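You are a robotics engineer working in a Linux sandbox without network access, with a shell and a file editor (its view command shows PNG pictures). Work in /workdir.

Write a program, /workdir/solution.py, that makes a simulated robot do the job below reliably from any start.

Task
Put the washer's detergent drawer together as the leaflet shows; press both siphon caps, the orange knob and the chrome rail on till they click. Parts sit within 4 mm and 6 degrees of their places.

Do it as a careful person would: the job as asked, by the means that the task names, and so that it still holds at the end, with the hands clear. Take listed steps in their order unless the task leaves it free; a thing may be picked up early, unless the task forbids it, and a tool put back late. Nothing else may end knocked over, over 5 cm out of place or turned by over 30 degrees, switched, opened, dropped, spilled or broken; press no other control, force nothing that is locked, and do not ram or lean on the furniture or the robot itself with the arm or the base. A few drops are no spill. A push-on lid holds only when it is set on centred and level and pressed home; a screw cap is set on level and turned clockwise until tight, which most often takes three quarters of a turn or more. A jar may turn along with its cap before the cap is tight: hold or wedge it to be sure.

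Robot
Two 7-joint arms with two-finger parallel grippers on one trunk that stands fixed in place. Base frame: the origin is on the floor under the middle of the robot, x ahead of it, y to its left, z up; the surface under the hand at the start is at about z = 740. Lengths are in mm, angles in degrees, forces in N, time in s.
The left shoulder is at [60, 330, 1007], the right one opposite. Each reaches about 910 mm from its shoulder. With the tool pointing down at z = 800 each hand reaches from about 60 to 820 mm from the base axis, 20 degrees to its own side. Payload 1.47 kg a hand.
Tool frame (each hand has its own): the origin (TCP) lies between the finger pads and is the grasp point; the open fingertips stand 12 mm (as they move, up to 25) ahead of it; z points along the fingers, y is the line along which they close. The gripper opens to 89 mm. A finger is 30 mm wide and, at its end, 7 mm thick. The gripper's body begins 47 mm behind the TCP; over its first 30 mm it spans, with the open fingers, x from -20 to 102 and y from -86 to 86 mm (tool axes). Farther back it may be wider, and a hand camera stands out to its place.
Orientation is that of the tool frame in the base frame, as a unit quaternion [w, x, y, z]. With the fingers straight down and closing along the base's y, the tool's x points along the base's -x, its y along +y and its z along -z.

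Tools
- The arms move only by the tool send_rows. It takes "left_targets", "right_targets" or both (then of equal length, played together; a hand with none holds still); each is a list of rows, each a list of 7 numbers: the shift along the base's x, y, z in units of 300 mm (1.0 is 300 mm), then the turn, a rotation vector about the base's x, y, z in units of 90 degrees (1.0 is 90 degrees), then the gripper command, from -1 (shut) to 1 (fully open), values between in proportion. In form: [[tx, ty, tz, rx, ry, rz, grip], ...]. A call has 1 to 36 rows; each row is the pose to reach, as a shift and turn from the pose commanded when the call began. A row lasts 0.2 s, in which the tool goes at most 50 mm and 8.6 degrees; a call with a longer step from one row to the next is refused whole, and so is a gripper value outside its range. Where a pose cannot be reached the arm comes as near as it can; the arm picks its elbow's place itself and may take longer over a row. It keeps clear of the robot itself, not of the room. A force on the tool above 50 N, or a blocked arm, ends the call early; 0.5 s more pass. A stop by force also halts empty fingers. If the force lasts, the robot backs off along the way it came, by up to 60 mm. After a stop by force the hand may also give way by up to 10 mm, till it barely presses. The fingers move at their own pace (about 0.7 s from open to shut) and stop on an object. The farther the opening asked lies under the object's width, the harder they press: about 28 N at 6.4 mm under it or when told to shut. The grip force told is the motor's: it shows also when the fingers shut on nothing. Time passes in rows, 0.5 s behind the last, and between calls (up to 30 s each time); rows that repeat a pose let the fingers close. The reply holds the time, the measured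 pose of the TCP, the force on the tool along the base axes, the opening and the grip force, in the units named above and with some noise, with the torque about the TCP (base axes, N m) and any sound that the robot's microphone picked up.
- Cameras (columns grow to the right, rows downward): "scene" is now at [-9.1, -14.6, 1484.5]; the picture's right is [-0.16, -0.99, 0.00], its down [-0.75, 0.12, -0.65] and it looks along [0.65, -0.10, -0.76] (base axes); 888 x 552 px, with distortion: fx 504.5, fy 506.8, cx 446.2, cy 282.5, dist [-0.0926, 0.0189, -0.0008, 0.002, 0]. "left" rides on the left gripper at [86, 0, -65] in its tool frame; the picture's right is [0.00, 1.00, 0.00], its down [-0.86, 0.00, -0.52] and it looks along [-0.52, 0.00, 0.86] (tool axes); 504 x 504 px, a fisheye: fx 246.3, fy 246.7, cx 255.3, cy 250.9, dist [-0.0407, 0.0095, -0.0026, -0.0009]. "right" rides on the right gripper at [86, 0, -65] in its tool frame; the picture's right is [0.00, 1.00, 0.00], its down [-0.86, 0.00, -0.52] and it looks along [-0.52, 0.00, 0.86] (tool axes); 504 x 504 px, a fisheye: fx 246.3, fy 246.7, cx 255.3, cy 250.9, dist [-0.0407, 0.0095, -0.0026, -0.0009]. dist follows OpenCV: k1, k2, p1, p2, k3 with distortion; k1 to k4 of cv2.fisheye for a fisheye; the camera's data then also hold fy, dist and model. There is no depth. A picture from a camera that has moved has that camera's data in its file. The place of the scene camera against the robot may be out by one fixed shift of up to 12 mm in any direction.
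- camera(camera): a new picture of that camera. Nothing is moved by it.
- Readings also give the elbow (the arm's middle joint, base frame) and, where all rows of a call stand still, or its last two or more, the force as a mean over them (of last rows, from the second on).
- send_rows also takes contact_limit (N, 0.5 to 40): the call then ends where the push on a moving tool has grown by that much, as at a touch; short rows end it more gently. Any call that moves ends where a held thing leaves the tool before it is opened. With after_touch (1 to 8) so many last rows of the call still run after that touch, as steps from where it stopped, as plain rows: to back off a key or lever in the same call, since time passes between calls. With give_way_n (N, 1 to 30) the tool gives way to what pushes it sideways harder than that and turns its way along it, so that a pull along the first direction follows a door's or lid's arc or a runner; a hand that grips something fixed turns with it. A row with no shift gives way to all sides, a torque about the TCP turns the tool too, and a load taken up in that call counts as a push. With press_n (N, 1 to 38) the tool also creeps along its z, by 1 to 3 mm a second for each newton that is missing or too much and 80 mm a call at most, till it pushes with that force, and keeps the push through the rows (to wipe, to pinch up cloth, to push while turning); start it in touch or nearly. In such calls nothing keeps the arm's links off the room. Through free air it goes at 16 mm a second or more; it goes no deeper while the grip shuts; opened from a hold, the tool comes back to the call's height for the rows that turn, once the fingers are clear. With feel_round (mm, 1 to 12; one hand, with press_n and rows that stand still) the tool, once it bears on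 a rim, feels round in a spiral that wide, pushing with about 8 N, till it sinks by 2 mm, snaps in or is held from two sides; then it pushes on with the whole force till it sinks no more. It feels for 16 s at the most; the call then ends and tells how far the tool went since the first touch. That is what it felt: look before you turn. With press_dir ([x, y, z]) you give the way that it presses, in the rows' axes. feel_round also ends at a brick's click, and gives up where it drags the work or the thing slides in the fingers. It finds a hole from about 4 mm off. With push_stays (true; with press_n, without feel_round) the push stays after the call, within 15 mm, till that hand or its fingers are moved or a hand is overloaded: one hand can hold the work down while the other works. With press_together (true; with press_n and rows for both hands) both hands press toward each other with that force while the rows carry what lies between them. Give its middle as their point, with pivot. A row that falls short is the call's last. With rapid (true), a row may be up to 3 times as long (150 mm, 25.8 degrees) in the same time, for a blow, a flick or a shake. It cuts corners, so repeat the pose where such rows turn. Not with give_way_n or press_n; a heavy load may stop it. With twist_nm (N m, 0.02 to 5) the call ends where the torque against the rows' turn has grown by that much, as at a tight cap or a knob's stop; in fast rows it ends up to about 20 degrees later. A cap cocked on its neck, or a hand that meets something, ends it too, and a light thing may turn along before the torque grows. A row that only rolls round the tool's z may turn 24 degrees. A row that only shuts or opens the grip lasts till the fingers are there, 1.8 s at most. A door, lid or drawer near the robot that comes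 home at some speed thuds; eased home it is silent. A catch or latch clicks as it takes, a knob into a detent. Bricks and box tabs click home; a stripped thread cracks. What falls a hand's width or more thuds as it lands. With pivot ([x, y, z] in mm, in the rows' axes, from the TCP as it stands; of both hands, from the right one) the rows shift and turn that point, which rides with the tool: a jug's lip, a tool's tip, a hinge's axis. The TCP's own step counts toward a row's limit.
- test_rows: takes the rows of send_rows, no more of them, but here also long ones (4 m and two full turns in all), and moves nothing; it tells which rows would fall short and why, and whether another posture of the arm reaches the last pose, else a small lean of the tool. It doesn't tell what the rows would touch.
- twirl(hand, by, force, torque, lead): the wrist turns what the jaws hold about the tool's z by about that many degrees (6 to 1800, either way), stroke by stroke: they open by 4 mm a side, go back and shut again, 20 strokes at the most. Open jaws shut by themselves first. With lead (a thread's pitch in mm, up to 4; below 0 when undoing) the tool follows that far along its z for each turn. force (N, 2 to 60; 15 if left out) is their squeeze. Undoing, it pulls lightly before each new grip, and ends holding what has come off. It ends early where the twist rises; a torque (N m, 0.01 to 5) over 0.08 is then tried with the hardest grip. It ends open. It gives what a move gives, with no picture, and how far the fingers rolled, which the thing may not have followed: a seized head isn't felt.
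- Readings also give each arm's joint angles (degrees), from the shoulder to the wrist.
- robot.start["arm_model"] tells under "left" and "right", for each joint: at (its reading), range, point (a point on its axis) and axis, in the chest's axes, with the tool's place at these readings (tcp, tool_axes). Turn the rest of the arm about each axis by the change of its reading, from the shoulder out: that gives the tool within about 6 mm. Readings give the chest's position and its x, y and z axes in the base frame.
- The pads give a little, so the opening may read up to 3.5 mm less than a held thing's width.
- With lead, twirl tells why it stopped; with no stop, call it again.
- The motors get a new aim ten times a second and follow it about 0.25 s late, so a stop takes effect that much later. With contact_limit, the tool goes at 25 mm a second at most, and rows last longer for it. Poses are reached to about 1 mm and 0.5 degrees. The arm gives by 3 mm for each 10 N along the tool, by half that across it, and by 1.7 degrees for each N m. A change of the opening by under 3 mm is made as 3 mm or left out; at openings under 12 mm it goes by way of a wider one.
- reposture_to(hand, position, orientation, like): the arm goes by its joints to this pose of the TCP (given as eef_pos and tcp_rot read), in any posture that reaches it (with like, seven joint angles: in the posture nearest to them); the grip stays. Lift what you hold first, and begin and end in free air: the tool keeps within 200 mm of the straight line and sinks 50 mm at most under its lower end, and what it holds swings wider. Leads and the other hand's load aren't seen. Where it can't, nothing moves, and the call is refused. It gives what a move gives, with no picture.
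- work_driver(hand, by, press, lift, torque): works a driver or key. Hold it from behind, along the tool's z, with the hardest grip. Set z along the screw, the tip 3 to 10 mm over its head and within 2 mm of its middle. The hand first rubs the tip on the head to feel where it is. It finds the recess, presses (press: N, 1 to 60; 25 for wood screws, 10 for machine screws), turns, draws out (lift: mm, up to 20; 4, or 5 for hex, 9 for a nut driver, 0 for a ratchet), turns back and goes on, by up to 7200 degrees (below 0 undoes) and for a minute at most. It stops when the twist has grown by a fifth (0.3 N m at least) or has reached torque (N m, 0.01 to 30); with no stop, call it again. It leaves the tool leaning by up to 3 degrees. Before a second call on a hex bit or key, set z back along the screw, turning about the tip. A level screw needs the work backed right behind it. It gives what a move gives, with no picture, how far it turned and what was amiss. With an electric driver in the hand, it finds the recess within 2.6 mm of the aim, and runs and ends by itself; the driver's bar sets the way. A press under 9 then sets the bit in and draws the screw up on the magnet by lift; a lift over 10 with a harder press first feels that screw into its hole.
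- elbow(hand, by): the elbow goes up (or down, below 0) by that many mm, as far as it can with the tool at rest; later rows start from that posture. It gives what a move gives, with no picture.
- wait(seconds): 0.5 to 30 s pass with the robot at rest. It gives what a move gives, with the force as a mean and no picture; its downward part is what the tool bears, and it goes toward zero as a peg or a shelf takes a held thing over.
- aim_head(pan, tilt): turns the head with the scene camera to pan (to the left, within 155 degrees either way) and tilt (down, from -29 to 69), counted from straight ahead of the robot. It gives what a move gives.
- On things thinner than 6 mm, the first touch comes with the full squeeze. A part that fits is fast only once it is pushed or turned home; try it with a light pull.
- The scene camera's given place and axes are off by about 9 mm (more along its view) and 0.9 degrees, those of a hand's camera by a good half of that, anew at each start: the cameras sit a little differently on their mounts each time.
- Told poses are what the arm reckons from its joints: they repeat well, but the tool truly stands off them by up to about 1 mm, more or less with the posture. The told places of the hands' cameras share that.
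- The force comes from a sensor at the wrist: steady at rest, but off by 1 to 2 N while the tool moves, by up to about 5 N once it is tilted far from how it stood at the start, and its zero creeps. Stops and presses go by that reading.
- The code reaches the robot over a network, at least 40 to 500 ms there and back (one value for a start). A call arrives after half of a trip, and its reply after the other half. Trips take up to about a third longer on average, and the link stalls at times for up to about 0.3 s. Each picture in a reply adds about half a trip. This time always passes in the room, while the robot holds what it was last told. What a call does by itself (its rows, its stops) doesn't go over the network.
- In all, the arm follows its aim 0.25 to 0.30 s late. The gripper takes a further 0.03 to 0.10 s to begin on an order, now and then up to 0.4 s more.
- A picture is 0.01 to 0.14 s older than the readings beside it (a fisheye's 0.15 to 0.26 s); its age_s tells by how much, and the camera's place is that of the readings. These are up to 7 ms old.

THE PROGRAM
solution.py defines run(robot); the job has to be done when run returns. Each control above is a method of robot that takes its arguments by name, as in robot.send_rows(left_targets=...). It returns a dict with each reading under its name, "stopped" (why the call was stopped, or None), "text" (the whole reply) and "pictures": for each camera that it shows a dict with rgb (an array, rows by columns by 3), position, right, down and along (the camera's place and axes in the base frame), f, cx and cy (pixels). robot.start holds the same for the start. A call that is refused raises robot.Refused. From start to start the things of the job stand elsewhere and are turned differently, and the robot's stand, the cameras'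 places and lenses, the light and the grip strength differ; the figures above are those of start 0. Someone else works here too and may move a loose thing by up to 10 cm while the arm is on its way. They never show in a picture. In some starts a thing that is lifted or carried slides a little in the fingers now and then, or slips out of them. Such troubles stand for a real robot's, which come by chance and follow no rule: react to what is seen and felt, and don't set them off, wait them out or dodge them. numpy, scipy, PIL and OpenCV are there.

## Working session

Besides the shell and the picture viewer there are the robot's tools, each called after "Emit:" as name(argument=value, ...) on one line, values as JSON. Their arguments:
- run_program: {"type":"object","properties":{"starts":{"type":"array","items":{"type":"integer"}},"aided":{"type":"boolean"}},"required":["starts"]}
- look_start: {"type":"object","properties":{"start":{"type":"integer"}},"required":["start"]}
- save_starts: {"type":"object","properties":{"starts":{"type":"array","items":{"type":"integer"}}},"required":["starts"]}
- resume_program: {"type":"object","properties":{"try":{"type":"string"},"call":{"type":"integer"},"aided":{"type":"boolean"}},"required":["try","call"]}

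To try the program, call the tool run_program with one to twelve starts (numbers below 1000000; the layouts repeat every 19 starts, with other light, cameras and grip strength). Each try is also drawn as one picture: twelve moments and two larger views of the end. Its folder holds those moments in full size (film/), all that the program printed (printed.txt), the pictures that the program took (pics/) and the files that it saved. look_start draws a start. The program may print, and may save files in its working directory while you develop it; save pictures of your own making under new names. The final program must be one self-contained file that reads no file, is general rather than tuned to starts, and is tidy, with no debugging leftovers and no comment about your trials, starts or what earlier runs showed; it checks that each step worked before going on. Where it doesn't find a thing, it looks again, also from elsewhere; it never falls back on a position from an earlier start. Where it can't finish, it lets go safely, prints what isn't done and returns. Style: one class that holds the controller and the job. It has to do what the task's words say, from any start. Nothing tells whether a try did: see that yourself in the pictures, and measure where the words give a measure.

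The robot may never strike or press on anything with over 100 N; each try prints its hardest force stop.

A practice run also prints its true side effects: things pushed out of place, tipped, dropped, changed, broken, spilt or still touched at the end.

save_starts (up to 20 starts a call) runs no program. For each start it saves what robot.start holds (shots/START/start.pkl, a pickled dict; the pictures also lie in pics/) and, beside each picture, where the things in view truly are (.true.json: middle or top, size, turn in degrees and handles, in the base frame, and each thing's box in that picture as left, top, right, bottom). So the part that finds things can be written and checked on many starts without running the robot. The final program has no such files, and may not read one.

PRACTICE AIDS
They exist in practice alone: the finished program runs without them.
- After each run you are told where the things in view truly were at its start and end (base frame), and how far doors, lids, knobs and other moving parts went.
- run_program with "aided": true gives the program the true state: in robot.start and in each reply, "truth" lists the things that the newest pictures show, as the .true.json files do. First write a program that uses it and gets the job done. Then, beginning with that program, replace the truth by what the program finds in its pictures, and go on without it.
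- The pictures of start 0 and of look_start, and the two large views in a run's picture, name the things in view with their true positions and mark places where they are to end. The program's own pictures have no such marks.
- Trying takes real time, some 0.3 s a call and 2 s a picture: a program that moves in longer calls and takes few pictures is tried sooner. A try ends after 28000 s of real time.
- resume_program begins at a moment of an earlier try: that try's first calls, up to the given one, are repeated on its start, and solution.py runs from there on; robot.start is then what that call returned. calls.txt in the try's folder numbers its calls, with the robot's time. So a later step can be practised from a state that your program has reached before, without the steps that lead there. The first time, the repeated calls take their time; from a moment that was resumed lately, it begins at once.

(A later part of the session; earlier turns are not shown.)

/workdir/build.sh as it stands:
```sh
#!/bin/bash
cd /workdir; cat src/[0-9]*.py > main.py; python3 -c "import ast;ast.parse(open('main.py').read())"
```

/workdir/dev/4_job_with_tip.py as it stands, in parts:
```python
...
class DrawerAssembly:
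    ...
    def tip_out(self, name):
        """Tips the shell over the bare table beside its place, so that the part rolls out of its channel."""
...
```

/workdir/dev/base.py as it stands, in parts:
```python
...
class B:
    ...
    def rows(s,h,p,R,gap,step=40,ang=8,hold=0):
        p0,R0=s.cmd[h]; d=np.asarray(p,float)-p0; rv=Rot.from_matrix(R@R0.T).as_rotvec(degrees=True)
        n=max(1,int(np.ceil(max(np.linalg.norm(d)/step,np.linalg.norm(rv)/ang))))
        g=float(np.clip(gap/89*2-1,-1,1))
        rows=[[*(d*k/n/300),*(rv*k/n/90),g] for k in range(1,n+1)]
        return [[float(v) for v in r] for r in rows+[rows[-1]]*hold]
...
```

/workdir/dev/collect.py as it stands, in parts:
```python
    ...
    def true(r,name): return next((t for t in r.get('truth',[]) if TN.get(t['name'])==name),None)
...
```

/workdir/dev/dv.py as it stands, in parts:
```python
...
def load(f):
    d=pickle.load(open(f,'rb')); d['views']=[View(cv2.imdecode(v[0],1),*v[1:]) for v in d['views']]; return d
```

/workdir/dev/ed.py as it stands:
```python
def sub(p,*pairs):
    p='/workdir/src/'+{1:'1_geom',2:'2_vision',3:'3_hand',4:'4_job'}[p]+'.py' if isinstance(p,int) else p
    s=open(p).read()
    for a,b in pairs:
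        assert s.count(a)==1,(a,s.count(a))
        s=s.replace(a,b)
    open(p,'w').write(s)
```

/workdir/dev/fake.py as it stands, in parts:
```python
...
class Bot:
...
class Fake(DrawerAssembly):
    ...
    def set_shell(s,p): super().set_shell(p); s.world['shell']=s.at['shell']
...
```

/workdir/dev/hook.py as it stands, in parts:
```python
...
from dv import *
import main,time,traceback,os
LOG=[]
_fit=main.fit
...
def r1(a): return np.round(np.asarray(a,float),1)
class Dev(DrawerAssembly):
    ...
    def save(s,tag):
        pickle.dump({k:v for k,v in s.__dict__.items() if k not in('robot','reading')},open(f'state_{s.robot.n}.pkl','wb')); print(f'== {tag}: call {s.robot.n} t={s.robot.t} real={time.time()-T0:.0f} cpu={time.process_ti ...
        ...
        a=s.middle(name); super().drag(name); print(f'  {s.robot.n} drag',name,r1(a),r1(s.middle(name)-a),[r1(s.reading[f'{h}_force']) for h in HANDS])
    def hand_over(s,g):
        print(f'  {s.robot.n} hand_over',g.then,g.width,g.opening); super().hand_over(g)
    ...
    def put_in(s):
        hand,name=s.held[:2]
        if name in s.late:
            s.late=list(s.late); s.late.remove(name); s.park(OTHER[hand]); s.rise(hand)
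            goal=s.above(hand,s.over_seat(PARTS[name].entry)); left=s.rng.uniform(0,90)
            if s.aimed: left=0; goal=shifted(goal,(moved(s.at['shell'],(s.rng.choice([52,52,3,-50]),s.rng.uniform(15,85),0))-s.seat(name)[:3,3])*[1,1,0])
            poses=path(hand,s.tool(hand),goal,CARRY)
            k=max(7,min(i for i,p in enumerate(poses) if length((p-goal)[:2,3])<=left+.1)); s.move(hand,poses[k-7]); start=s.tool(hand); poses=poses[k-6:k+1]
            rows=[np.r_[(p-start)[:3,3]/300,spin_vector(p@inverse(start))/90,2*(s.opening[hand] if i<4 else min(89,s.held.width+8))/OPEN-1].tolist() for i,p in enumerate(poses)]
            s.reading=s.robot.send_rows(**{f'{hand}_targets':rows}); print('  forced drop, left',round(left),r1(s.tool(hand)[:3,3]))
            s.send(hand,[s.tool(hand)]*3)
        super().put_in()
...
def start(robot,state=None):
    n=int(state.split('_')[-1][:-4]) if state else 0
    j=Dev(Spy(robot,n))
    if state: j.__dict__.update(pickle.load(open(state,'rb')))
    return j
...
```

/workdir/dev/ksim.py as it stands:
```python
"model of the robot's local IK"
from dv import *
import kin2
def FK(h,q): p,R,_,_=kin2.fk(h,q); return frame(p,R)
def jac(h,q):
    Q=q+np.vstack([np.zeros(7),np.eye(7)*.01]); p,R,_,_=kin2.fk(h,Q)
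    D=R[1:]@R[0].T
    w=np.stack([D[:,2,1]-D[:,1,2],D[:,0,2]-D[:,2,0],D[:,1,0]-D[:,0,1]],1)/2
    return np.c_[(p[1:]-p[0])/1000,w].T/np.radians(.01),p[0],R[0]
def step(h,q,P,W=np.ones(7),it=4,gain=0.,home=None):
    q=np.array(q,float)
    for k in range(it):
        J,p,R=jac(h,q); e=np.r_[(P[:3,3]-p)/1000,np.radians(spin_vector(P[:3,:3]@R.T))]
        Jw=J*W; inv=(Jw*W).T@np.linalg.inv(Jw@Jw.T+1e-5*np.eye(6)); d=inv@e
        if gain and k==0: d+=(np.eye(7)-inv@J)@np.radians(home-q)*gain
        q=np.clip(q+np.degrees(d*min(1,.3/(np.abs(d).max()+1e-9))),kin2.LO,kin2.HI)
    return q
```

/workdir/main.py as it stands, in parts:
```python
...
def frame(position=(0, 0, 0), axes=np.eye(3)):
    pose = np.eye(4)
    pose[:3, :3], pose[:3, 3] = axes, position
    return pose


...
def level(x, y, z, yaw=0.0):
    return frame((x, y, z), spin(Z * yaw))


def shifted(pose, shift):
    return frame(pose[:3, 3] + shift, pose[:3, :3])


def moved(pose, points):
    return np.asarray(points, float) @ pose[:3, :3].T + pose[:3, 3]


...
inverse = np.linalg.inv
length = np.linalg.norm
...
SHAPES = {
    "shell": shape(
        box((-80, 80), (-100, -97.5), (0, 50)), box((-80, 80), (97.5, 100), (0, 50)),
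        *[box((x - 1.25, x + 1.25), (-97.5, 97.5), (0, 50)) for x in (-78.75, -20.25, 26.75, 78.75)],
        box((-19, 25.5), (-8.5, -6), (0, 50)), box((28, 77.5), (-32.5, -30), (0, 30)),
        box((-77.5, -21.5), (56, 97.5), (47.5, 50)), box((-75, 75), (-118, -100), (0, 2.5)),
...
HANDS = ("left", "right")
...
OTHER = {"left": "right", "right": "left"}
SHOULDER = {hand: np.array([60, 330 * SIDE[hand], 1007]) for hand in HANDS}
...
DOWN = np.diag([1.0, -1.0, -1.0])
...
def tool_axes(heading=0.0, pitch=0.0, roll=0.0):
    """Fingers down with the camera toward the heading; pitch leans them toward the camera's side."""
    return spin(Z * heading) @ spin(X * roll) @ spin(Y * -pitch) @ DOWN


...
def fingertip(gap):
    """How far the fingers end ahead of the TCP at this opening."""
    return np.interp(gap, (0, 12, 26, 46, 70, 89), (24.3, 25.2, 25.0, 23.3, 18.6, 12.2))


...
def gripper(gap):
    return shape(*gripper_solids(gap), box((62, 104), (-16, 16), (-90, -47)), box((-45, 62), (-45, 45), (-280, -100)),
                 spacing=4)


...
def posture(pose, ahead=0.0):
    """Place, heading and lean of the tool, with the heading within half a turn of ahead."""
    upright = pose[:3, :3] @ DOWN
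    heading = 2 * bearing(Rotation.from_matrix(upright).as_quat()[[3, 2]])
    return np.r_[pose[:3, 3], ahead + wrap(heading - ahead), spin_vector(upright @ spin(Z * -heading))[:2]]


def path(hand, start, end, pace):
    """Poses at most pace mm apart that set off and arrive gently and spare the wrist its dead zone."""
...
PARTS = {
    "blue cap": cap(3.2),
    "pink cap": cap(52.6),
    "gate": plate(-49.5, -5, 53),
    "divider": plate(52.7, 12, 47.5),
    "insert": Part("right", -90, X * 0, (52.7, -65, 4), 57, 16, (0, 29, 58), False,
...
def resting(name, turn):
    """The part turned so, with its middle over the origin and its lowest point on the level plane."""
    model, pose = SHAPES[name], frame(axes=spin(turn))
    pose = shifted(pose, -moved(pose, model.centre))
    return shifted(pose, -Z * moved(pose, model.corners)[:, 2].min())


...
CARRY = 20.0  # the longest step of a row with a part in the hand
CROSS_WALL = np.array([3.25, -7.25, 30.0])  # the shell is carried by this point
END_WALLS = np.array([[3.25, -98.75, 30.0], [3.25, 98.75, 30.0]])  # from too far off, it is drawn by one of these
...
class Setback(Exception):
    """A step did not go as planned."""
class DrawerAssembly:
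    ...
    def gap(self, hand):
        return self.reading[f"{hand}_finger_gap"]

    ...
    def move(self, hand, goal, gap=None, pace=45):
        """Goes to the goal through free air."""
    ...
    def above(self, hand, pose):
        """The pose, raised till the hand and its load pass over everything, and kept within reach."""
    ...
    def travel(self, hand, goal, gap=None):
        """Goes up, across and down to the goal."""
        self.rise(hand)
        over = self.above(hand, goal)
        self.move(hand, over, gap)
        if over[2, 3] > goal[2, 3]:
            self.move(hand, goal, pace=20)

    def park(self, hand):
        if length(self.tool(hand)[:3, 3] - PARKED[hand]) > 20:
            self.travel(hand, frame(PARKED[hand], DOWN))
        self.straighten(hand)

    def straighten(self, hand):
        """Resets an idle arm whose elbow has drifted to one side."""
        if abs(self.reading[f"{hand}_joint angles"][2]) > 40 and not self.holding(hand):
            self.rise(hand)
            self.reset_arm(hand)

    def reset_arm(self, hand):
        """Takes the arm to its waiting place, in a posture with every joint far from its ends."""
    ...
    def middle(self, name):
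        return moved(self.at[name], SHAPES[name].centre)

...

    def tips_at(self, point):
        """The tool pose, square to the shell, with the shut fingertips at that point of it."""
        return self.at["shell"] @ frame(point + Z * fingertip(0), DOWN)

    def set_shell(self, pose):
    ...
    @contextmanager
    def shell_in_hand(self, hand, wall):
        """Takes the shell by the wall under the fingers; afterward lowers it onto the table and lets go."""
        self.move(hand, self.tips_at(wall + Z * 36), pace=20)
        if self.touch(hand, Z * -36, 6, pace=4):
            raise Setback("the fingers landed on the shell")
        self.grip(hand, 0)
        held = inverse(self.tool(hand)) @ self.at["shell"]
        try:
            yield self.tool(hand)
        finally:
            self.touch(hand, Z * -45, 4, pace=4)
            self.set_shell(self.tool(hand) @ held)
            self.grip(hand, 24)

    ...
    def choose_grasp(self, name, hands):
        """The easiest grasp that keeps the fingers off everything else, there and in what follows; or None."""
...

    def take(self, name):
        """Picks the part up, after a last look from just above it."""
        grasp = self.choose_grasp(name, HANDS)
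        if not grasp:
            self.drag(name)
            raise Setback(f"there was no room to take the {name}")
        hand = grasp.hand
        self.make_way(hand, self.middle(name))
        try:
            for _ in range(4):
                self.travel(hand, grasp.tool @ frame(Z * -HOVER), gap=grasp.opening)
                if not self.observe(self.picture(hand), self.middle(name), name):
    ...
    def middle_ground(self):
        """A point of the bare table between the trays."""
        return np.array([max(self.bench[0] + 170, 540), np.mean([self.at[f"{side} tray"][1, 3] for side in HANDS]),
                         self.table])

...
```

View /workdir/runs/030_start6/film/06_507s.png

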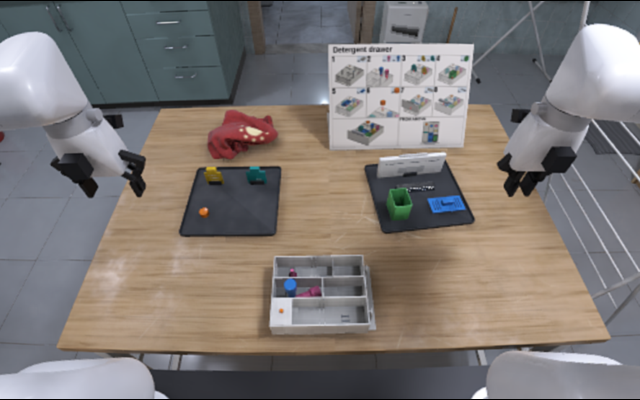

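```bash
cd /workdir; sed -n 228,240p runs/030_start6/calls.txt | cut -c1-250; python3 - <<'E'
import json,glob
for s in range(19):
    out=[]
    for f in sorted(glob.glob(f'shots/{s}/pics/*scene.true.json'))[:1]:
        d=json.load(open(f))
        for t in (d if isinstance(d,list) else d.get('things',d)):
            if not any(k in t['name'] for k in('shell','gate','divider','insert','cover','panel','cap','knob','rail')): out.append((t['name'],t.get('centre'),t.get('size')))
    print(s,out)
E
```

```text
228 471.1 s send_rows
229 475.6 s send_rows
230 479.5 s send_rows
231 481.3 s send_rows
232 483.2 s send_rows
233 485.3 s send_rows
234 490.0 s send_rows
235 494.4 s send_rows
236 496.3 s send_rows
237 499.2 s send_rows
238 500.5 s send_rows
239 501.8 s reposture_to
240 503.6 s send_rows
0 [('drawer front tray', [658.0, -327.0, 749.0], [250.0, 240.0, 18.0])]
1 [('drawer front tray', [618.0, -308.0, 749.0], [250.0, 240.0, 18.0])]
2 [('drawer front tray', [606.0, -222.0, 749.0], [250.0, 240.0, 18.0])]
3 [('drawer front tray', [612.0, -272.0, 749.0], [250.0, 240.0, 18.0])]
4 [('hand towel', [616.0, -759.0, 1173.0], None)]
5 [('drawer front tray', [711.0, -343.0, 749.0], [250.0, 240.0, 18.0])]
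6 []
7 [('small red t-shirt', [859.0, 249.0, 764.0], None), ('drawer front tray', [609.0, -284.0, 749.0], [250.0, 240.0, 18.0])]
8 [('drawer front tray', [614.0, -273.0, 749.0], [250.0, 240.0, 18.0])]
9 []
10 [('drawer front tray', [609.0, -366.0, 749.0], [250.0, 240.0, 18.0])]
11 [('drawer front tray', [657.0, -301.0, 749.0], [250.0, 240.0, 18.0])]
12 [('drawer front tray', [714.0, -309.0, 749.0], [250.0, 240.0, 18.0])]
13 [('drawer front tray', [666.0, -185.0, 749.0], [250.0, 240.0, 18.0])]
14 []
15 [('hand towel', [616.0, -759.0, 1173.0], None)]
16 [('drawer front tray', [609.0, -272.0, 749.0], [250.0, 240.0, 18.0])]
17 [('drawer front tray', [661.0, -175.0, 749.0], [250.0, 240.0, 18.0])]
18 []
```

```bash
cd /workdir/dev; cat > tipk2.py <<'E'
from fake import *
st=pickle.load(open('/workdir/shots/6/start.pkl','rb'))
def go(bx,by,spot,hand,heading,pitches,lean=0,verbose=True,H=150):
    bot=Bot(st); j=Fake(bot); bot.job=j; j.hits=set(); j.world={}
    for h in HANDS: j.reset_arm(h)
    j.bench=np.array([bx,by,740.]); j.at={}; j.set_shell(level(*j.bench)); j.check=lambda *a:None
    tool=j.at['shell']@frame(CROSS_WALL,tool_axes(0,lean))@frame(Z*-fingertip(0))
    j.move(hand,shifted(tool,Z*80)); j.move(hand,tool); j.move(hand,shifted(tool,Z*95))
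    for p in pitches:
        P=frame(np.array([*spot,740.]),tool_axes(heading,p)); P=shifted(P,Z*max(760-moved(P,gripper(0).corners)[:,2].min(),H))
        j.move(hand,P,pace=20); _,_,e,w=kin2.fk(hand,bot.q[hand])
        if verbose: print(p,P[:3,3].round(),bot.q[hand].round(),'elbow',e.round(),'wrist',w.round())
    return bot
if __name__=='__main__':
    go(310,0,(290,-310),'right',-90,(0,-90,-105,-115,-128))
    go(310,0,(290,-180),'right',-90,(0,-90,-105,-115,-128))
    go(430,0,(410,-310),'right',-90,(0,-90,-105,-115,-128))
E
python3 tipk2.py
```

```text
0 [ 290. -310.  890.] [-10. -49.  16. 167.  14.  61.  84.] elbow [-121. -283. 1238.] wrist [ 214. -302. 1137.]
-90 [ 290. -310.  890.] [-11.  22. -35. 144.  49. 111.   5.] elbow [ 202. -388. 1262.] wrist [ 284. -557.  966.]
-105 [ 290. -310.  892.] [-17.  36. -28. 138.  49. 123.  -4.] elbow [ 255. -415. 1215.] wrist [ 295. -568.  902.]
-115 [ 290. -310.  935.] [-19.  36. -26. 138.  49. 132.  -4.] elbow [ 253. -420. 1215.] wrist [ 295. -566.  899.]
-128 [ 290. -310.  981.] [-21.  37. -22. 139.  49. 142.  -5.] elbow [ 254. -423. 1213.] wrist [ 297. -551.  889.]
0 [ 290. -180.  890.] [  3. -39.  30. 160.  22.  57. 105.] elbow [ -91. -313. 1263.] wrist [ 217. -200. 1137.]
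-90 [ 290. -180.  890.] [ 14.  12. -37. 160.  69. 101.   7.] elbow [ 166. -336. 1285.] wrist [ 280. -427.  965.]
-105 [ 290. -180.  892.] [  7.  32. -30. 152.  70. 119.  -6.] elbow [ 254. -331. 1233.] wrist [ 298. -438.  901.]
-115 [ 290. -180.  935.] [  5.  31. -27. 152.  68. 128.  -6.] elbow [ 254. -336. 1232.] wrist [ 298. -436.  899.]
-128 [ 290. -180.  981.] [  3.  33. -22. 152.  69. 138.  -8.] elbow [ 260. -338. 1227.] wrist [ 301. -421.  888.]
0 [ 410. -310.  890.] [ -4. -17.   7. 148.   3.  49.  91.] elbow [  24. -321. 1302.] wrist [ 334. -312. 1137.]
-90 [ 410. -310.  890.] [-17.  30. -19. 127.  62. 111.  17.] elbow [ 235. -401. 1237.] wrist [ 388. -557.  963.]
-105 [ 410. -310.  892.] [-22.  41. -15. 122.  64. 122.  12.] elbow [ 268. -427. 1196.] wrist [ 394. -568.  900.]
-115 [ 410. -310.  935.] [-24.  40. -12. 122.  66. 131.  14.] elbow [ 266. -432. 1197.] wrist [ 392. -565.  897.]
-128 [ 410. -310.  981.] [-25.  41.  -9. 124.  70. 140.  16.] elbow [ 265. -436. 1195.] wrist [ 389. -550.  887.]
```

```bash
cd /workdir; cat dev/ed.py
python3 - <<'E'
import sys; sys.path.insert(0,'dev')
from ed import sub
sub(4,('''    def tips_at(self, point):
        """The tool pose, square to the shell, with the shut fingertips at that point of it."""
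        return self.at["shell"] @ frame(point + Z * fingertip(0), DOWN)
''','''    def tips_at(self, point, pitch=0.0):
        """The tool pose, square to the shell but for the pitch, with the shut fingertips at that point of it."""
        return self.at["shell"] @ frame(point, tool_axes(0, pitch)) @ frame(Z * -fingertip(0))
'''),
('''    def shell_in_hand(self, hand, wall):''','''    def shell_in_hand(self, hand, wall, pitch=0.0):'''),
('''        self.move(hand, self.tips_at(wall + Z * 36), pace=20)''','''        self.move(hand, self.tips_at(wall + Z * 36, pitch), pace=20)'''),
('''    def take(self, name):
        """Picks the part up, after a last look from just above it."""
        grasp = self.choose_grasp(name, HANDS)
''','''    def tip_out(self, name, place):
        """Tips the shell over the bare table between the trays, so that the part at that place in it rolls out."""
        hand, spot, pitch = "right", self.middle_ground() + 30 * X, 20
        wall = (END_WALLS[0] if abs(place[0] - CROSS_WALL[0]) < 24 and place[1] > CROSS_WALL[1] else CROSS_WALL) + 4 * X
        tipped = self.above(hand, frame(spot + wall[1] * X, tool_axes(-90, -98)))
        self.park(OTHER[hand])
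        self.straighten(hand)
        self.travel(hand, self.tips_at(wall + Z * 45, pitch), gap=24)
        with self.shell_in_hand(hand, wall, pitch) as tool:
            self.at[name] = shifted(resting(name, PARTS[name].rest), spot)
            self.missed.clear()
            way = [shifted(tool, Z * 35), shifted(tool, Z * 110), frame(tipped[:3, 3], tool_axes(-70))]
            try:
                for pose in (*way, frame(tipped[:3, 3], tool_axes(-90, -60)), tipped, tipped):
                    self.move(hand, pose, pace=CARRY)
            finally:
                for pose in reversed(way):
                    self.move(hand, pose, pace=CARRY)

    def take(self, name):
        """Picks the part up, after a last look from just above it."""
        grasp = self.choose_grasp(name, HANDS)
        place = moved(inverse(self.at["shell"]), self.middle(name))
        sunk = (np.abs(place) < (80, 100, 50)).all()
        if sunk and (self.missed or not grasp) and all(PARTS[other].snaps for other in self.fitted):
            self.tip_out(name, place)
            raise Setback(f"the {name} had to be tipped out of the shell")
'''))
E
./build.sh; cat > dev/tipk.py <<'E'
from fake import *
st=pickle.load(open('/workdir/shots/0/start.pkl','rb'))
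def seg(P,a,b):
    t=np.clip((P-a)@(b-a)/((b-a)@(b-a)),0,1); return length(P-(a+np.outer(t,b-a)),axis=1).min()
for place in ((52,20,17),(3,30,17)):
  for bx,by,my in ((300,0,-20),(330,-25,-70),(380,10,60),(440,0,-70),(440,20,60),(310,0,80),(430,-30,-110)):
    bot=Bot(st); j=Fake(bot); bot.job=j; j.hits=set(); j.world={}
    for h in HANDS: j.reset_arm(h)
    j.bench=np.array([bx,by,740.]); j.at={'left tray':level(bx+260,my+270,740),'right tray':level(bx+260,my-270,740)}; j.set_shell(level(*j.bench))
    mv=j.move; rows=[]; near=[]; low=[]; G={}
    def check(h,P):
        if h=='right' and j.opening[h]==0:
            G.setdefault('held',inverse(G['t'])@j.at['shell']); pts=moved(P@G['held'],SHAPES['shell'].points); _,_,e,w=kin2.fk(h,bot.q[h])
            near.append(min(seg(pts,SHOULDER[h]*1.,e),seg(pts,e,w)))
    j.check=check; gr=j.grip
    def grip(h,g): G['t']=j.tool(h); gr(h,g)
    j.grip=grip
    def move(h,g,*a,**k):
        mv(h,g,*a,**k); rows.append((posture(j.tool(h)).round().tolist(),bot.q[h].round().tolist(),kin2.fk(h,bot.q[h])[2].round().tolist()))
    j.move=move
    try: j.tip_out('blue cap',np.array(place))
    except Setback as e: print('SETBACK',e)
    print(place,bx,by,my,'min J6',round(bot.min6),'margin',round(bot.marg),bot.wm[2],'shell-arm',round(min(near)))
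    if bx==300 and place[0]==52:
        for r in rows[2:]: print('  ',*r)
E
cd dev; python3 tipk.py
```

```text
def sub(p,*pairs):
    p='/workdir/src/'+{1:'1_geom',2:'2_vision',3:'3_hand',4:'4_job'}[p]+'.py' if isinstance(p,int) else p
    s=open(p).read()
    for a,b in pairs:
        assert s.count(a)==1,(a,s.count(a))
        s=s.replace(a,b)
    open(p,'w').write(s)
(52, 20, 17) 300 0 -20 min J6 17 margin 24 [ 13. -31.  29. 157.   9.  40.  34.] shell-arm 224
   [299.0, -7.0, 829.0, 0.0, 0.0, -20.0] [-12.0, -11.0, 72.0, 151.0, -17.0, 23.0, 76.0] [31.0, -273.0, 1298.0]
   [299.0, -7.0, 828.0, -0.0, -0.0, -20.0] [-8.0, -9.0, 68.0, 151.0, -23.0, 24.0, 80.0] [44.0, -279.0, 1300.0]
   [299.0, -7.0, 903.0, -0.0, -0.0, -20.0] [11.0, -22.0, 49.0, 147.0, -2.0, 37.0, 61.0] [-22.0, -305.0, 1292.0]
   [563.0, -20.0, 952.0, -70.0, 0.0, -0.0] [2.0, 29.0, 38.0, 87.0, -19.0, 71.0, 113.0] [237.0, -291.0, 1243.0]
   [563.0, -20.0, 952.0, -90.0, 60.0, -0.0] [-41.0, 36.0, 67.0, 115.0, 42.0, 37.0, 73.0] [233.0, -418.0, 1232.0]
   [563.0, -20.0, 952.0, -90.0, 98.0, -0.0] [-49.0, 71.0, 73.0, 114.0, 54.0, 43.0, 44.0] [281.0, -511.0, 1089.0]
   [563.0, -20.0, 952.0, -90.0, 98.0, 0.0] [-49.0, 71.0, 73.0, 114.0, 54.0, 43.0, 44.0] [281.0, -511.0, 1089.0]
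   [563.0, -20.0, 952.0, -70.0, 0.0, -0.0] [3.0, 29.0, 38.0, 87.0, -18.0, 70.0, 113.0] [236.0, -290.0, 1244.0]
   [299.0, -7.0, 903.0, -0.0, -0.0, -20.0] [10.0, -22.0, 50.0, 147.0, -1.0, 37.0, 60.0] [-24.0, -304.0, 1291.0]
   [299.0, -7.0, 828.0, -0.0, -0.0, -20.0] [-10.0, -9.0, 69.0, 151.0, -22.0, 24.0, 79.0] [40.0, -276.0, 1299.0]
(52, 20, 17) 330 -25 -70 min J6 14 margin 25 [ 11. -30.  24. 156.   6.  41.  29.] shell-arm 223
(52, 20, 17) 380 10 60 min J6 22 margin 28 [-40.  90.  83. 110.  33.  25.  55.] shell-arm 225
(52, 20, 17) 440 0 -70 min J6 26 margin 36 [  8. -18.  17. 145.   1.  42.  24.] shell-arm 224
(52, 20, 17) 440 20 60 min J6 28 margin 36 [ 28.  58.  21.  33. -17.  91. 109.] shell-arm 224
   short right tip_out [-14.  -9.  71. 150. -23.  21.  79.] [309.  -7. 822.  -0.  -0. -20.]
(52, 20, 17) 310 0 80 min J6 16 margin 17 [-39. 101.  87. 112.  10.  19.  70.] shell-arm 226
(52, 20, 17) 430 -30 -110 min J6 23 margin 34 [  7. -20.  15. 147.   1.  42.  21.] shell-arm 224
(3, 30, 17) 300 0 -20 min J6 9 margin 13 [ -8. -18.  64. 168.  -2.   9.  58.] shell-arm 225
(3, 30, 17) 330 -25 -70 min J6 6 margin 13 [-11. -16.  58. 168.  -6.   7.  53.] shell-arm 225
(3, 30, 17) 380 10 60 min J6 15 margin 25 [  8. -21.  29. 156.  -0.  29.  36.] shell-arm 227
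(3, 30, 17) 440 0 -70 min J6 17 margin 32 [  7. -17.  17. 149.  -1.  34.  24.] shell-arm 227
(3, 30, 17) 440 20 60 min J6 19 margin 33 [  7. -19.  15. 148.   0.  39.  21.] shell-arm 227
(3, 30, 17) 310 0 80 min J6 3 margin 15 [-12. -17.  66. 166.  -4.   9.  58.] shell-arm 229
(3, 30, 17) 430 -30 -110 min J6 14 margin 29 [  6. -16.  21. 152.  -4.  28.  30.] shell-arm 227
```

```bash
cd /workdir/dev; python3 - <<'E'
import json,glob,numpy as np
ys=[]
for s in range(19):
    d=json.load(open(glob.glob(f'../shots/{s}/pics/*scene.true.json')[0])); d=d if isinstance(d,list) else d.get('things',d)
    T={t['name']:t for t in d}; a,b=T.get('drawer insert tray'),T.get('drawer front tray')
    print(s,T['detergent drawer shell']['centre'][:2],a and a['centre'][:2],b and b['centre'][:2], a and b and (a['centre'][1]+b['centre'][1])/2)
E
cat > tipk3.py <<'E'
from fake import *
st=pickle.load(open('/workdir/shots/0/start.pkl','rb'))
def go(bx,by,sx,sy,seq,wall=CROSS_WALL):
    bot=Bot(st); j=Fake(bot); bot.job=j; j.hits=set(); j.world={}
    for h in HANDS: j.reset_arm(h)
    j.bench=np.array([bx,by,740.]); j.at={}; j.set_shell(level(*j.bench)); j.check=lambda *a:None; h='right'
    tool=j.tips_at(wall,20); j.move(h,shifted(tool,Z*110)); j.move(h,tool); j.move(h,shifted(tool,Z*110)); bot.min6=180; bot.marg=180
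    for hd,p in seq: j.move(h,frame((sx,sy,952),tool_axes(hd,p)),pace=20)
    _,_,e,w=kin2.fk(h,bot.q[h]); return f'J6 {bot.min6:.0f} m {bot.marg:.0f} {bot.q[h].round()} e{e.round()}'
for seq in ([(-70,0),(-90,-60),(-90,-98)],[(-80,0),(-80,-98)],[(-70,0),(-70,-98)],[(-90,0),(-90,-98)],[(-60,-20),(-80,-98)]):
    print(seq)
    for a in ((310,0,540,-60),(310,0,540,40),(430,0,600,-60),(430,0,600,40)):
        try: print('  ',a,go(*a,seq))
        except Setback as e: print('  ',a,e)
E
python3 tipk3.py
```

```text
0 [677.0, -59.0] [658.0, 223.0] [658.0, -327.0] -52.0
1 [604.0, -41.0] [598.0, 218.0] [618.0, -308.0] -45.0
2 [622.0, 39.0] [613.0, 316.0] [606.0, -222.0] 47.0
3 [597.0, -19.0] [604.0, 227.0] [612.0, -272.0] -22.5
4 [650.0, -44.0] [649.0, 206.0] None None
5 [686.0, -68.0] None [711.0, -343.0] None
6 [576.0, -14.0] [601.0, 232.0] None None
7 [510.0, -32.0] [613.0, 222.0] [609.0, -284.0] -31.0
8 [608.0, -16.0] [621.0, 228.0] [614.0, -273.0] -22.5
9 [577.0, -95.0] [670.0, 210.0] None None
10 [585.0, -130.0] [613.0, 120.0] [609.0, -366.0] -123.0
11 [640.0, -42.0] [653.0, 238.0] [657.0, -301.0] -31.5
12 [667.0, -39.0] [712.0, 233.0] [714.0, -309.0] -38.0
13 [648.0, 76.0] [674.0, 317.0] [666.0, -185.0] 66.0
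14 [630.0, 0.0] [609.0, 286.0] None None
15 [586.0, -89.0] [655.0, 178.0] None None
16 [609.0, 1.0] [620.0, 268.0] [609.0, -272.0] -2.0
17 [637.0, 103.0] None [661.0, -175.0] None
18 [603.0, -22.0] [618.0, 252.0] None None
[(-70, 0), (-90, -60), (-90, -98)]
   short right  [-10. -11.  68. 151. -20.  22.  77.] [305.  -7. 832.   0.  -0. -20.]
   (310, 0, 540, -60) the right hand does not reach that far
   short right  [-10. -11.  68. 151. -20.  22.  77.] [305.  -7. 832.   0.  -0. -20.]
   (310, 0, 540, 40) the right hand does not reach that far
   (430, 0, 600, -60) J6 36 m 49 [-40.  55.  54. 105.  68.  64.  41.] e[ 285. -461. 1150.]
   (430, 0, 600, 40) J6 33 m 42 [-37.  76.  74. 102.  51.  38.  47.] e[ 320. -465. 1062.]
[(-80, 0), (-80, -98)]
   short right  [-10. -11.  68. 151. -20.  22.  77.] [305.  -7. 832.   0.  -0. -20.]
   (310, 0, 540, -60) the right hand does not reach that far
   short right  [-10. -11.  68. 151. -20.  22.  77.] [305.  -7. 832.   0.  -0. -20.]
   (310, 0, 540, 40) the right hand does not reach that far
   (430, 0, 600, -60) J6 36 m 49 [-36.  61.  53.  94.  56.  72.  50.] e[ 304. -455. 1123.]
   (430, 0, 600, 40) J6 36 m 44 [-31.  74.  68.  92.  45.  54.  55.] e[ 331. -438. 1069.]
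[(-70, 0), (-70, -98)]
   short right  [-10. -11.  68. 151. -20.  22.  77.] [305.  -7. 832.   0.  -0. -20.]
   (310, 0, 540, -60) the right hand does not reach that far
   short right  [-10. -11.  68. 151. -20.  22.  77.] [305.  -7. 832.   0.  -0. -20.]
   (310, 0, 540, 40) the right hand does not reach that far
   (430, 0, 600, -60) J6 36 m 49 [-30.  66.  51.  81.  48.  83.  58.] e[ 324. -435. 1095.]
   (430, 0, 600, 40) J6 37 m 43 [-24.  75.  62.  78.  41.  70.  62.] e[ 344. -403. 1059.]
[(-90, 0), (-90, -98)]
   short right  [-10. -11.  68. 151. -20.  22.  77.] [305.  -7. 832.   0.  -0. -20.]
   (310, 0, 540, -60) the right hand does not reach that far
   short right  [-10. -11.  68. 151. -20.  22.  77.] [305.  -7. 832.   0.  -0. -20.]
   (310, 0, 540, 40) the right hand does not reach that far
   (430, 0, 600, -60) J6 36 m 49 [-40.  56.  55. 105.  67.  63.  41.] e[ 285. -465. 1147.]
   (430, 0, 600, 40) J6 32 m 40 [-38.  78.  75. 103.  48.  37.  48.] e[ 319. -468. 1055.]
[(-60, -20), (-80, -98)]
   short right  [-10. -11.  68. 151. -20.  22.  77.] [305.  -7. 832.   0.  -0. -20.]
   (310, 0, 540, -60) the right hand does not reach that far
   short right  [-10. -11.  68. 151. -20.  22.  77.] [305.  -7. 832.   0.  -0. -20.]
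   (310, 0, 540, 40) the right hand does not reach that far
   (430, 0, 600, -60) J6 36 m 49 [-32.  57.  47.  94.  61.  76.  48.] e[ 305. -439. 1137.]
   (430, 0, 600, 40) J6 36 m 50 [-28.  68.  60.  91.  55.  59.  51.] e[ 330. -420. 1095.]
```

```bash
cd /workdir; python3 - <<'E'
import sys; sys.path.insert(0,'dev')
from ed import sub
sub(4,('''self.middle_ground() + 30 * X, 20''','''self.middle_ground() + 20 * X, 20'''),
('''tool_axes(-90, -98)))''','''tool_axes(-80, -102)))'''),
('''frame(tipped[:3, 3], tool_axes(-70))]''','''frame(tipped[:3, 3], tool_axes(-70, -20))]'''),
('''(*way, frame(tipped[:3, 3], tool_axes(-90, -60)), tipped, tipped)''','''(*way, tipped, tipped)'''))
sub('/workdir/dev/hook.py',('''    def hand_over(s,g):''','''    def tip_out(s,name,place):
        print(f'  {s.robot.n} tip_out',name,r1(place)); mv=s.move
        def move(h,g,*a,**k):
            mv(h,g,*a,**k)
            if s.opening[h]==0:
                print('    tip',r1(posture(s.tool(h))),np.round(s.reading['right_joint angles']),s.reading['right_force'],s.reading['right_moment'],s.gap(h))
                if s.tool(h)[2,2]>-.1: Image.fromarray(s.robot.camera(camera='scene')['pictures']['scene']['rgb']).save(f'tip_{s.robot.n}.png')
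        s.move=move
        try: super().tip_out(name,place)
        finally: del s.move
    def hand_over(s,g):'''),('import main,time,traceback,os','import main,time,traceback,os\nfrom PIL import Image'),
('s.rng.choice([52,52,3,-50])','s.rng.choice([52,52,52,3,3,-50])'))
E
./build.sh; cd dev; python3 tipk.py | grep -v '^   \['; cd ..; cat > solution.py <<'E'
import sys; sys.path.insert(0,'/workdir/dev')
from hook import *
Dev.late=list(PARTS); Dev.aimed=True
def run(robot): go(robot,parts=['blue cap','pink cap'])
E
cat sm.sh pr.sh
```

```text
(52, 20, 17) 300 0 -20 min J6 17 margin 24 [ 13. -31.  29. 157.   9.  40.  34.] shell-arm 223
(52, 20, 17) 330 -25 -70 min J6 15 margin 25 [ 11. -30.  24. 156.   6.  41.  29.] shell-arm 223
(52, 20, 17) 380 10 60 min J6 29 margin 32 [  9. -22.  21. 149.   3.  41.  28.] shell-arm 224
(52, 20, 17) 440 0 -70 min J6 26 margin 36 [  8. -18.  17. 145.   1.  42.  24.] shell-arm 224
(52, 20, 17) 440 20 60 min J6 28 margin 37 [  8. -19.  15. 144.   1.  45.  22.] shell-arm 225
   short right tip_out [-14.  -9.  71. 150. -23.  21.  79.] [309.  -7. 822.  -0.  -0. -20.]
(52, 20, 17) 310 0 80 min J6 16 margin 25 [ 13. -29.  29. 156.   8.  40.  34.] shell-arm 224
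(52, 20, 17) 430 -30 -110 min J6 23 margin 34 [  7. -20.  15. 147.   1.  42.  21.] shell-arm 221
(3, 30, 17) 300 0 -20 min J6 9 margin 13 [ -8. -18.  64. 168.  -2.   9.  58.] shell-arm 226
(3, 30, 17) 330 -25 -70 min J6 6 margin 13 [ -9. -17.  55. 168.  -6.   8.  53.] shell-arm 225
(3, 30, 17) 380 10 60 min J6 15 margin 25 [  8. -21.  29. 156.  -0.  29.  36.] shell-arm 226
(3, 30, 17) 440 0 -70 min J6 17 margin 32 [  7. -17.  17. 149.  -1.  34.  24.] shell-arm 228
(3, 30, 17) 440 20 60 min J6 19 margin 33 [  7. -19.  15. 148.   0.  39.  21.] shell-arm 228
(3, 30, 17) 310 0 80 min J6 9 margin 15 [-12. -17.  66. 166.  -4.   9.  58.] shell-arm 226
(3, 30, 17) 430 -30 -110 min J6 14 margin 29 [  6. -16.  21. 152.  -4.  28.  30.] shell-arm 227
#!/bin/bash
# short summary of a run's logs
cd /workdir; python3 - "$@" <<'PY'
import sys,re,glob
for d in sorted(glob.glob(f'runs/{sys.argv[1]}*')):
    o=[]
    for l in open(d+'/log.txt'):
        if m:=re.match(r'== (.*?):',l): o.append('|'+m[1].split()[0].upper())
        elif m:=re.search(r' close [a-z ]+ (l|r)(?:eft|ight) \[.*?\] ([\d.]+)',l): o.append(m[1]+m[2])
        elif m:=re.search(r' down \w+ \[.* ([-\d.]+) *\]',l): o.append('v'+str(round(float(m[1]))))
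        elif 'slipped' in l: o.append('SLIP')
        elif m:=re.match(r'Setback: (?:the )?(.*)',l): o.append('{'+m[1][:34]+'}')
        elif m:=re.search(r'\d+ (drag|put_down|tip_out) ',l): o.append(m[1])
        elif m:=re.search(r' examine .*\] (False) \[',l): o.append('x')
        elif re.search('out of reach|Error|FAILED|force on the tool passed',l): o.append('<'+re.search(r'out of reach|\w*Error|FAILED|force on',l)[0]+'>')
    print(d[5:]+':',*o)
PY
#!/bin/bash
for d in /workdir/runs/$1*; do echo "## $d"; cut -c1-${2:-260} $d/log.txt | grep -v -E '^(left_|right_|chest|head pan|left j|right j|    )'; done
```

Emit:
run_program(starts=[6,2,13,10,1,7])

```text
start 6: the program ran to its end; ended at 540 s after 271 calls; force stops 0; side effects: none; picture: runs/033_start6/film.png
truly, at the start (base frame, mm): detergent drawer shell middle [576.0, -14.0, 769.0], turned 82.0 degrees; liquid gate middle [661.0, 172.0, 775.0], turned -90.0 degrees; drawer divider middle [661.0, 292.0, 775.0], turned -90.0 degrees; prewash insert middle [553.0, -207.0, 773.0], turned -84.0 degrees; softener cover middle [568.0, -342.0, 756.0], turned 6.0 degrees; drawer front panel middle [694.0, -262.0, 782.0], turned -84.0 degrees; blue siphon cap middle [521.0, 204.0, 757.0], turned 124.0 degrees; pink siphon cap middle [574.0, 250.0, 757.0], turned 14.0 degrees; release knob middle [551.0, 302.0, 752.0], turned -90.0 degrees; chrome grip rail middle [630.0, -269.0, 751.0], turned -84.0 degrees; drawer insert tray middle [601.0, 232.0, 749.0], turned -90.0 degrees
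truly, at the end (base frame, mm): detergent drawer shell middle [310.0, -7.0, 769.0], turned -1.0 degrees; liquid gate middle [661.0, 172.0, 775.0], turned -90.0 degrees; drawer divider middle [661.0, 292.0, 775.0], turned -90.0 degrees; prewash insert middle [553.0, -207.0, 773.0], turned -84.0 degrees; softener cover middle [568.0, -342.0, 756.0], turned 6.0 degrees; drawer front panel middle [694.0, -262.0, 782.0], turned -84.0 degrees; blue siphon cap middle [314.0, 62.0, 779.0], turned 37.0 degrees; pink siphon cap middle [364.0, 61.0, 779.0], turned 3.0 degrees; release knob middle [551.0, 302.0, 752.0], turned -90.0 degrees; chrome grip rail middle [630.0, -269.0, 751.0], turned -84.0 degrees; drawer front tray middle [615.0, -271.0, 749.0], turned -84.0 degrees; drawer insert tray middle [601.0, 232.0, 749.0], turned -90.0 degrees; hand towel middle [566.0, -709.0, 1173.0], its own corners [[445.0, -712.0, 1045.0], [684.0, -719.0, 1047.0], [682.0, -696.0, 1055.0], [448.0, -701.0, 1056.0]], 6% lying open
Setback: the blue cap slipped out of the fingers.
Setback: the pink cap slipped out of the fingers.
Setback: the pink cap had to be tipped out of the shell.

start 2: the program ran to its end; ended at 745 s after 359 calls; force stops 0; side effects: none; picture: runs/033_start2/film.png
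truly, at the start (base frame, mm): detergent drawer shell middle [622.0, 39.0, 769.0], turned -97.0 degrees; liquid gate middle [673.0, 256.0, 775.0], turned -90.0 degrees; drawer divider middle [674.0, 376.0, 775.0], turned -90.0 degrees; prewash insert middle [545.0, -158.0, 773.0], turned -84.0 degrees; softener cover middle [558.0, -292.0, 756.0], turned 6.0 degrees; drawer front panel middle [685.0, -214.0, 782.0], turned -84.0 degrees; blue siphon cap middle [616.0, 255.0, 757.0], turned 47.0 degrees; pink siphon cap middle [636.0, 361.0, 757.0], turned 83.0 degrees; release knob middle [564.0, 387.0, 752.0], turned -90.0 degrees; chrome grip rail middle [621.0, -221.0, 751.0], turned -84.0 degrees; drawer insert tray middle [613.0, 316.0, 749.0], turned -90.0 degrees; drawer front tray middle [606.0, -222.0, 749.0], turned -84.0 degrees
truly, at the end (base frame, mm): detergent drawer shell middle [326.0, -7.0, 769.0], turned 0.0 degrees; liquid gate middle [673.0, 256.0, 775.0], turned -90.0 degrees; drawer divider middle [674.0, 376.0, 775.0], turned -90.0 degrees; prewash insert middle [545.0, -158.0, 773.0], turned -84.0 degrees; softener cover middle [558.0, -292.0, 756.0], turned 6.0 degrees; drawer front panel middle [685.0, -214.0, 782.0], turned -84.0 degrees; blue siphon cap middle [330.0, 62.0, 779.0], turned -68.0 degrees; pink siphon cap middle [437.0, 78.0, 752.0], turned 55.0 degrees; release knob middle [564.0, 387.0, 752.0], turned -90.0 degrees; chrome grip rail middle [621.0, -221.0, 751.0], turned -84.0 degrees; hand towel middle [566.0, -609.0, 1173.0], its own corners [[445.0, -612.0, 1045.0], [684.0, -619.0, 1047.0], [682.0, -596.0, 1055.0], [448.0, -601.0, 1056.0]], 6% lying open; drawer insert tray middle [613.0, 316.0, 749.0], turned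 -90.0 degrees; drawer front tray middle [606.0, -222.0, 749.0], turned -84.0 degrees
Setback: the blue cap had to be tipped out of the shell.
Setback: the pink cap slipped out of the fingers.
Setback: the fingers did not close on the pink cap.
Setback: the fingers did not close on the pink cap.
Setback: the fingers did not close on the pink cap.
Setback: the fingers did not close on the pink cap.
Setback: the fingers did not close on the pink cap.
FAILED pink cap

start 13: the program ran to its end; ended at 449 s after 228 calls; force stops 0; side effects: none; picture: runs/033_start13/film.png
truly, at the start (base frame, mm): detergent drawer shell middle [648.0, 76.0, 769.0], turned -90.0 degrees; liquid gate middle [738.0, 261.0, 775.0], turned -86.0 degrees; drawer divider middle [730.0, 381.0, 775.0], turned -86.0 degrees; prewash insert middle [605.0, -121.0, 773.0], turned -84.0 degrees; softener cover middle [618.0, -256.0, 756.0], turned 6.0 degrees; drawer front panel middle [745.0, -177.0, 782.0], turned -84.0 degrees; blue siphon cap middle [598.0, 344.0, 757.0], turned -179.0 degrees; pink siphon cap middle [680.0, 325.0, 757.0], turned 90.0 degrees; release knob middle [620.0, 384.0, 752.0], turned -86.0 degrees; chrome grip rail middle [681.0, -184.0, 751.0], turned -84.0 degrees; drawer insert tray middle [674.0, 317.0, 749.0], turned -86.0 degrees; drawer front tray middle [666.0, -185.0, 749.0], turned -84.0 degrees
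truly, at the end (base frame, mm): detergent drawer shell middle [380.0, -9.0, 769.0], turned 0.0 degrees; liquid gate middle [738.0, 261.0, 775.0], turned -86.0 degrees; drawer divider middle [730.0, 381.0, 775.0], turned -86.0 degrees; prewash insert middle [605.0, -121.0, 773.0], turned -84.0 degrees; softener cover middle [618.0, -256.0, 756.0], turned 6.0 degrees; drawer front panel middle [745.0, -177.0, 782.0], turned -84.0 degrees; blue siphon cap middle [382.0, 60.0, 779.0], turned 104.0 degrees; pink siphon cap middle [432.0, 61.0, 779.0], turned 68.0 degrees; release knob middle [620.0, 384.0, 752.0], turned -86.0 degrees; chrome grip rail middle [681.0, -184.0, 751.0], turned -84.0 degrees; hand towel middle [616.0, -609.0, 1173.0], its own corners [[495.0, -612.0, 1045.0], [734.0, -619.0, 1047.0], [732.0, -596.0, 1055.0], [498.0, -601.0, 1056.0]], 6% lying open; drawer insert tray middle [674.0, 317.0, 749.0], turned -86.0 degrees; drawer front tray middle [666.0, -185.0, 749.0], turned -84.0 degrees
Setback: the blue cap slipped out of the fingers.
Setback: the pink cap slipped out of the fingers.

start 10: the program ran to its end; ended at 890 s after 425 calls; force stops 0; side effects: none; picture: runs/033_start10/film.png
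truly, at the start (base frame, mm): detergent drawer shell middle [585.0, -130.0, 769.0], turned -90.0 degrees; liquid gate middle [680.0, 67.0, 775.0], turned -83.0 degrees; drawer divider middle [665.0, 186.0, 775.0], turned -83.0 degrees; prewash insert middle [560.0, -291.0, 773.0], turned -95.0 degrees; softener cover middle [548.0, -425.0, 756.0], turned -5.0 degrees; drawer front panel middle [687.0, -373.0, 782.0], turned -95.0 degrees; blue siphon cap middle [543.0, 50.0, 756.0], turned -9.0 degrees; pink siphon cap middle [613.0, 17.0, 757.0], turned -111.0 degrees; release knob middle [555.0, 183.0, 752.0], turned -83.0 degrees; chrome grip rail middle [624.0, -367.0, 751.0], turned -95.0 degrees; drawer insert tray middle [613.0, 120.0, 749.0], turned -83.0 degrees; drawer front tray middle [609.0, -366.0, 749.0], turned -95.0 degrees
truly, at the end (base frame, mm): detergent drawer shell middle [345.0, -7.0, 769.0], turned -1.0 degrees; liquid gate middle [679.0, 67.0, 775.0], turned -83.0 degrees; drawer divider middle [665.0, 186.0, 775.0], turned -83.0 degrees; prewash insert middle [560.0, -291.0, 773.0], turned -95.0 degrees; softener cover middle [548.0, -425.0, 756.0], turned -5.0 degrees; drawer front panel middle [687.0, -373.0, 782.0], turned -95.0 degrees; blue siphon cap middle [349.0, 61.0, 779.0], turned 103.0 degrees; pink siphon cap middle [340.0, 86.0, 771.0], turned 55.0 degrees; release knob middle [554.0, 183.0, 752.0], turned -83.0 degrees; chrome grip rail middle [624.0, -367.0, 751.0], turned -95.0 degrees; drawer front tray middle [609.0, -366.0, 749.0], turned -95.0 degrees; drawer insert tray middle [612.0, 119.0, 749.0], turned -83.0 degrees
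Setback: the blue cap had to be tipped out of the shell.
Setback: the pink cap slipped out of the fingers.
Setback: the pink cap slipped out of the fingers.
Setback: the pink cap had to be tipped out of the shell.
Setback: the pink cap had to be tipped out of the shell.
Setback: the pink cap had to be tipped out of the shell.
Setback: the pink cap had to be tipped out of the shell.
FAILED pink cap

start 1: the program ran to its end; ended at 721 s after 340 calls; force stops 1, the hardest at 50 N; side effects: none; picture: runs/033_start1/film.png
truly, at the start (base frame, mm): detergent drawer shell middle [604.0, -41.0, 769.0], turned -75.0 degrees; liquid gate middle [662.0, 162.0, 775.0], turned -86.0 degrees; drawer divider middle [655.0, 281.0, 775.0], turned -86.0 degrees; prewash insert middle [557.0, -243.0, 773.0], turned -85.0 degrees; softener cover middle [568.0, -378.0, 756.0], turned 5.0 degrees; drawer front panel middle [696.0, -302.0, 782.0], turned -85.0 degrees; blue siphon cap middle [501.0, 221.0, 757.0], turned 78.0 degrees; pink siphon cap middle [563.0, 137.0, 757.0], turned 114.0 degrees; release knob middle [544.0, 285.0, 752.0], turned -86.0 degrees; chrome grip rail middle [633.0, -307.0, 751.0], turned -85.0 degrees; drawer insert tray middle [598.0, 218.0, 749.0], turned -86.0 degrees; drawer front tray middle [618.0, -308.0, 749.0], turned -85.0 degrees
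truly, at the end (base frame, mm): detergent drawer shell middle [324.0, -9.0, 769.0], turned 1.0 degrees; liquid gate middle [662.0, 162.0, 775.0], turned -86.0 degrees; drawer divider middle [655.0, 281.0, 775.0], turned -86.0 degrees; prewash insert middle [557.0, -243.0, 773.0], turned -85.0 degrees; softener cover middle [568.0, -378.0, 756.0], turned 5.0 degrees; drawer front panel middle [696.0, -302.0, 782.0], turned -85.0 degrees; blue siphon cap middle [326.0, 60.0, 779.0], turned -175.0 degrees; pink siphon cap middle [376.0, 61.0, 779.0], turned 162.0 degrees; release knob middle [544.0, 285.0, 752.0], turned -86.0 degrees; chrome grip rail middle [633.0, -307.0, 751.0], turned -85.0 degrees; drawer front tray middle [618.0, -308.0, 749.0], turned -85.0 degrees; drawer insert tray middle [598.0, 218.0, 749.0], turned -86.0 degrees; hand towel middle [566.0, -709.0, 1173.0], its own corners [[445.0, -712.0, 1045.0], [684.0, -719.0, 1047.0], [682.0, -696.0, 1055.0], [448.0, -701.0, 1056.0]], 6% lying open
Setback: the blue cap slipped out of the fingers.
Setback: stopped in row 6 (left hand): the force on the tool passed its limit at 50 N (the readings are from a
Setback: there was no room to take the blue cap.
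Setback: the pink cap slipped out of the fingers.

start 7: the program ran to its end; ended at 506 s after 246 calls; force stops 0; side effects: none; picture: runs/033_start7/film.png
truly, at the start (base frame, mm): detergent drawer shell middle [510.0, -32.0, 769.0], turned 94.0 degrees; liquid gate middle [671.0, 159.0, 775.0], turned -92.0 degrees; drawer divider middle [675.0, 279.0, 775.0], turned -92.0 degrees; prewash insert middle [567.0, -206.0, 773.0], turned -100.0 degrees; softener cover middle [543.0, -338.0, 756.0], turned -10.0 degrees; drawer front panel middle [686.0, -298.0, 782.0], turned -100.0 degrees; blue siphon cap middle [602.0, 151.0, 757.0], turned 154.0 degrees; pink siphon cap middle [531.0, 173.0, 757.0], turned 132.0 degrees; release knob middle [566.0, 293.0, 752.0], turned -92.0 degrees; chrome grip rail middle [623.0, -287.0, 751.0], turned -100.0 degrees; drawer insert tray middle [613.0, 222.0, 749.0], turned -92.0 degrees; small red t-shirt middle [859.0, 249.0, 764.0], its own corners (two of the hem, then the upper outer ends) [[866.0, 220.0, 741.0], [878.0, 242.0, 741.0], [836.0, 299.0, 741.0], [939.0, 233.0, 747.0]], the middle of its top edge [798.0, 249.0, 750.0], 23% lying open; drawer front tray middle [609.0, -284.0, 749.0], turned -100.0 degrees
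truly, at the end (base frame, mm): detergent drawer shell middle [351.0, -12.0, 769.0], turned 1.0 degrees; liquid gate middle [671.0, 159.0, 775.0], turned -92.0 degrees; drawer divider middle [675.0, 279.0, 775.0], turned -92.0 degrees; prewash insert middle [567.0, -206.0, 773.0], turned -100.0 degrees; softener cover middle [543.0, -338.0, 756.0], turned -10.0 degrees; drawer front panel middle [686.0, -298.0, 782.0], turned -100.0 degrees; blue siphon cap middle [354.0, 57.0, 779.0], turned -113.0 degrees; pink siphon cap middle [403.0, 57.0, 779.0], turned 25.0 degrees; release knob middle [566.0, 293.0, 752.0], turned -92.0 degrees; chrome grip rail middle [623.0, -287.0, 751.0], turned -100.0 degrees; drawer front tray middle [609.0, -284.0, 749.0], turned -100.0 degrees; drawer insert tray middle [613.0, 222.0, 749.0], turned -92.0 degrees; hand towel middle [566.0, -709.0, 1173.0], its own corners [[445.0, -712.0, 1045.0], [684.0, -719.0, 1047.0], [682.0, -696.0, 1055.0], [448.0, -701.0, 1056.0]], 6% lying open
Setback: the blue cap slipped out of the fingers.
Setback: the pink cap slipped out of the fingers.
```

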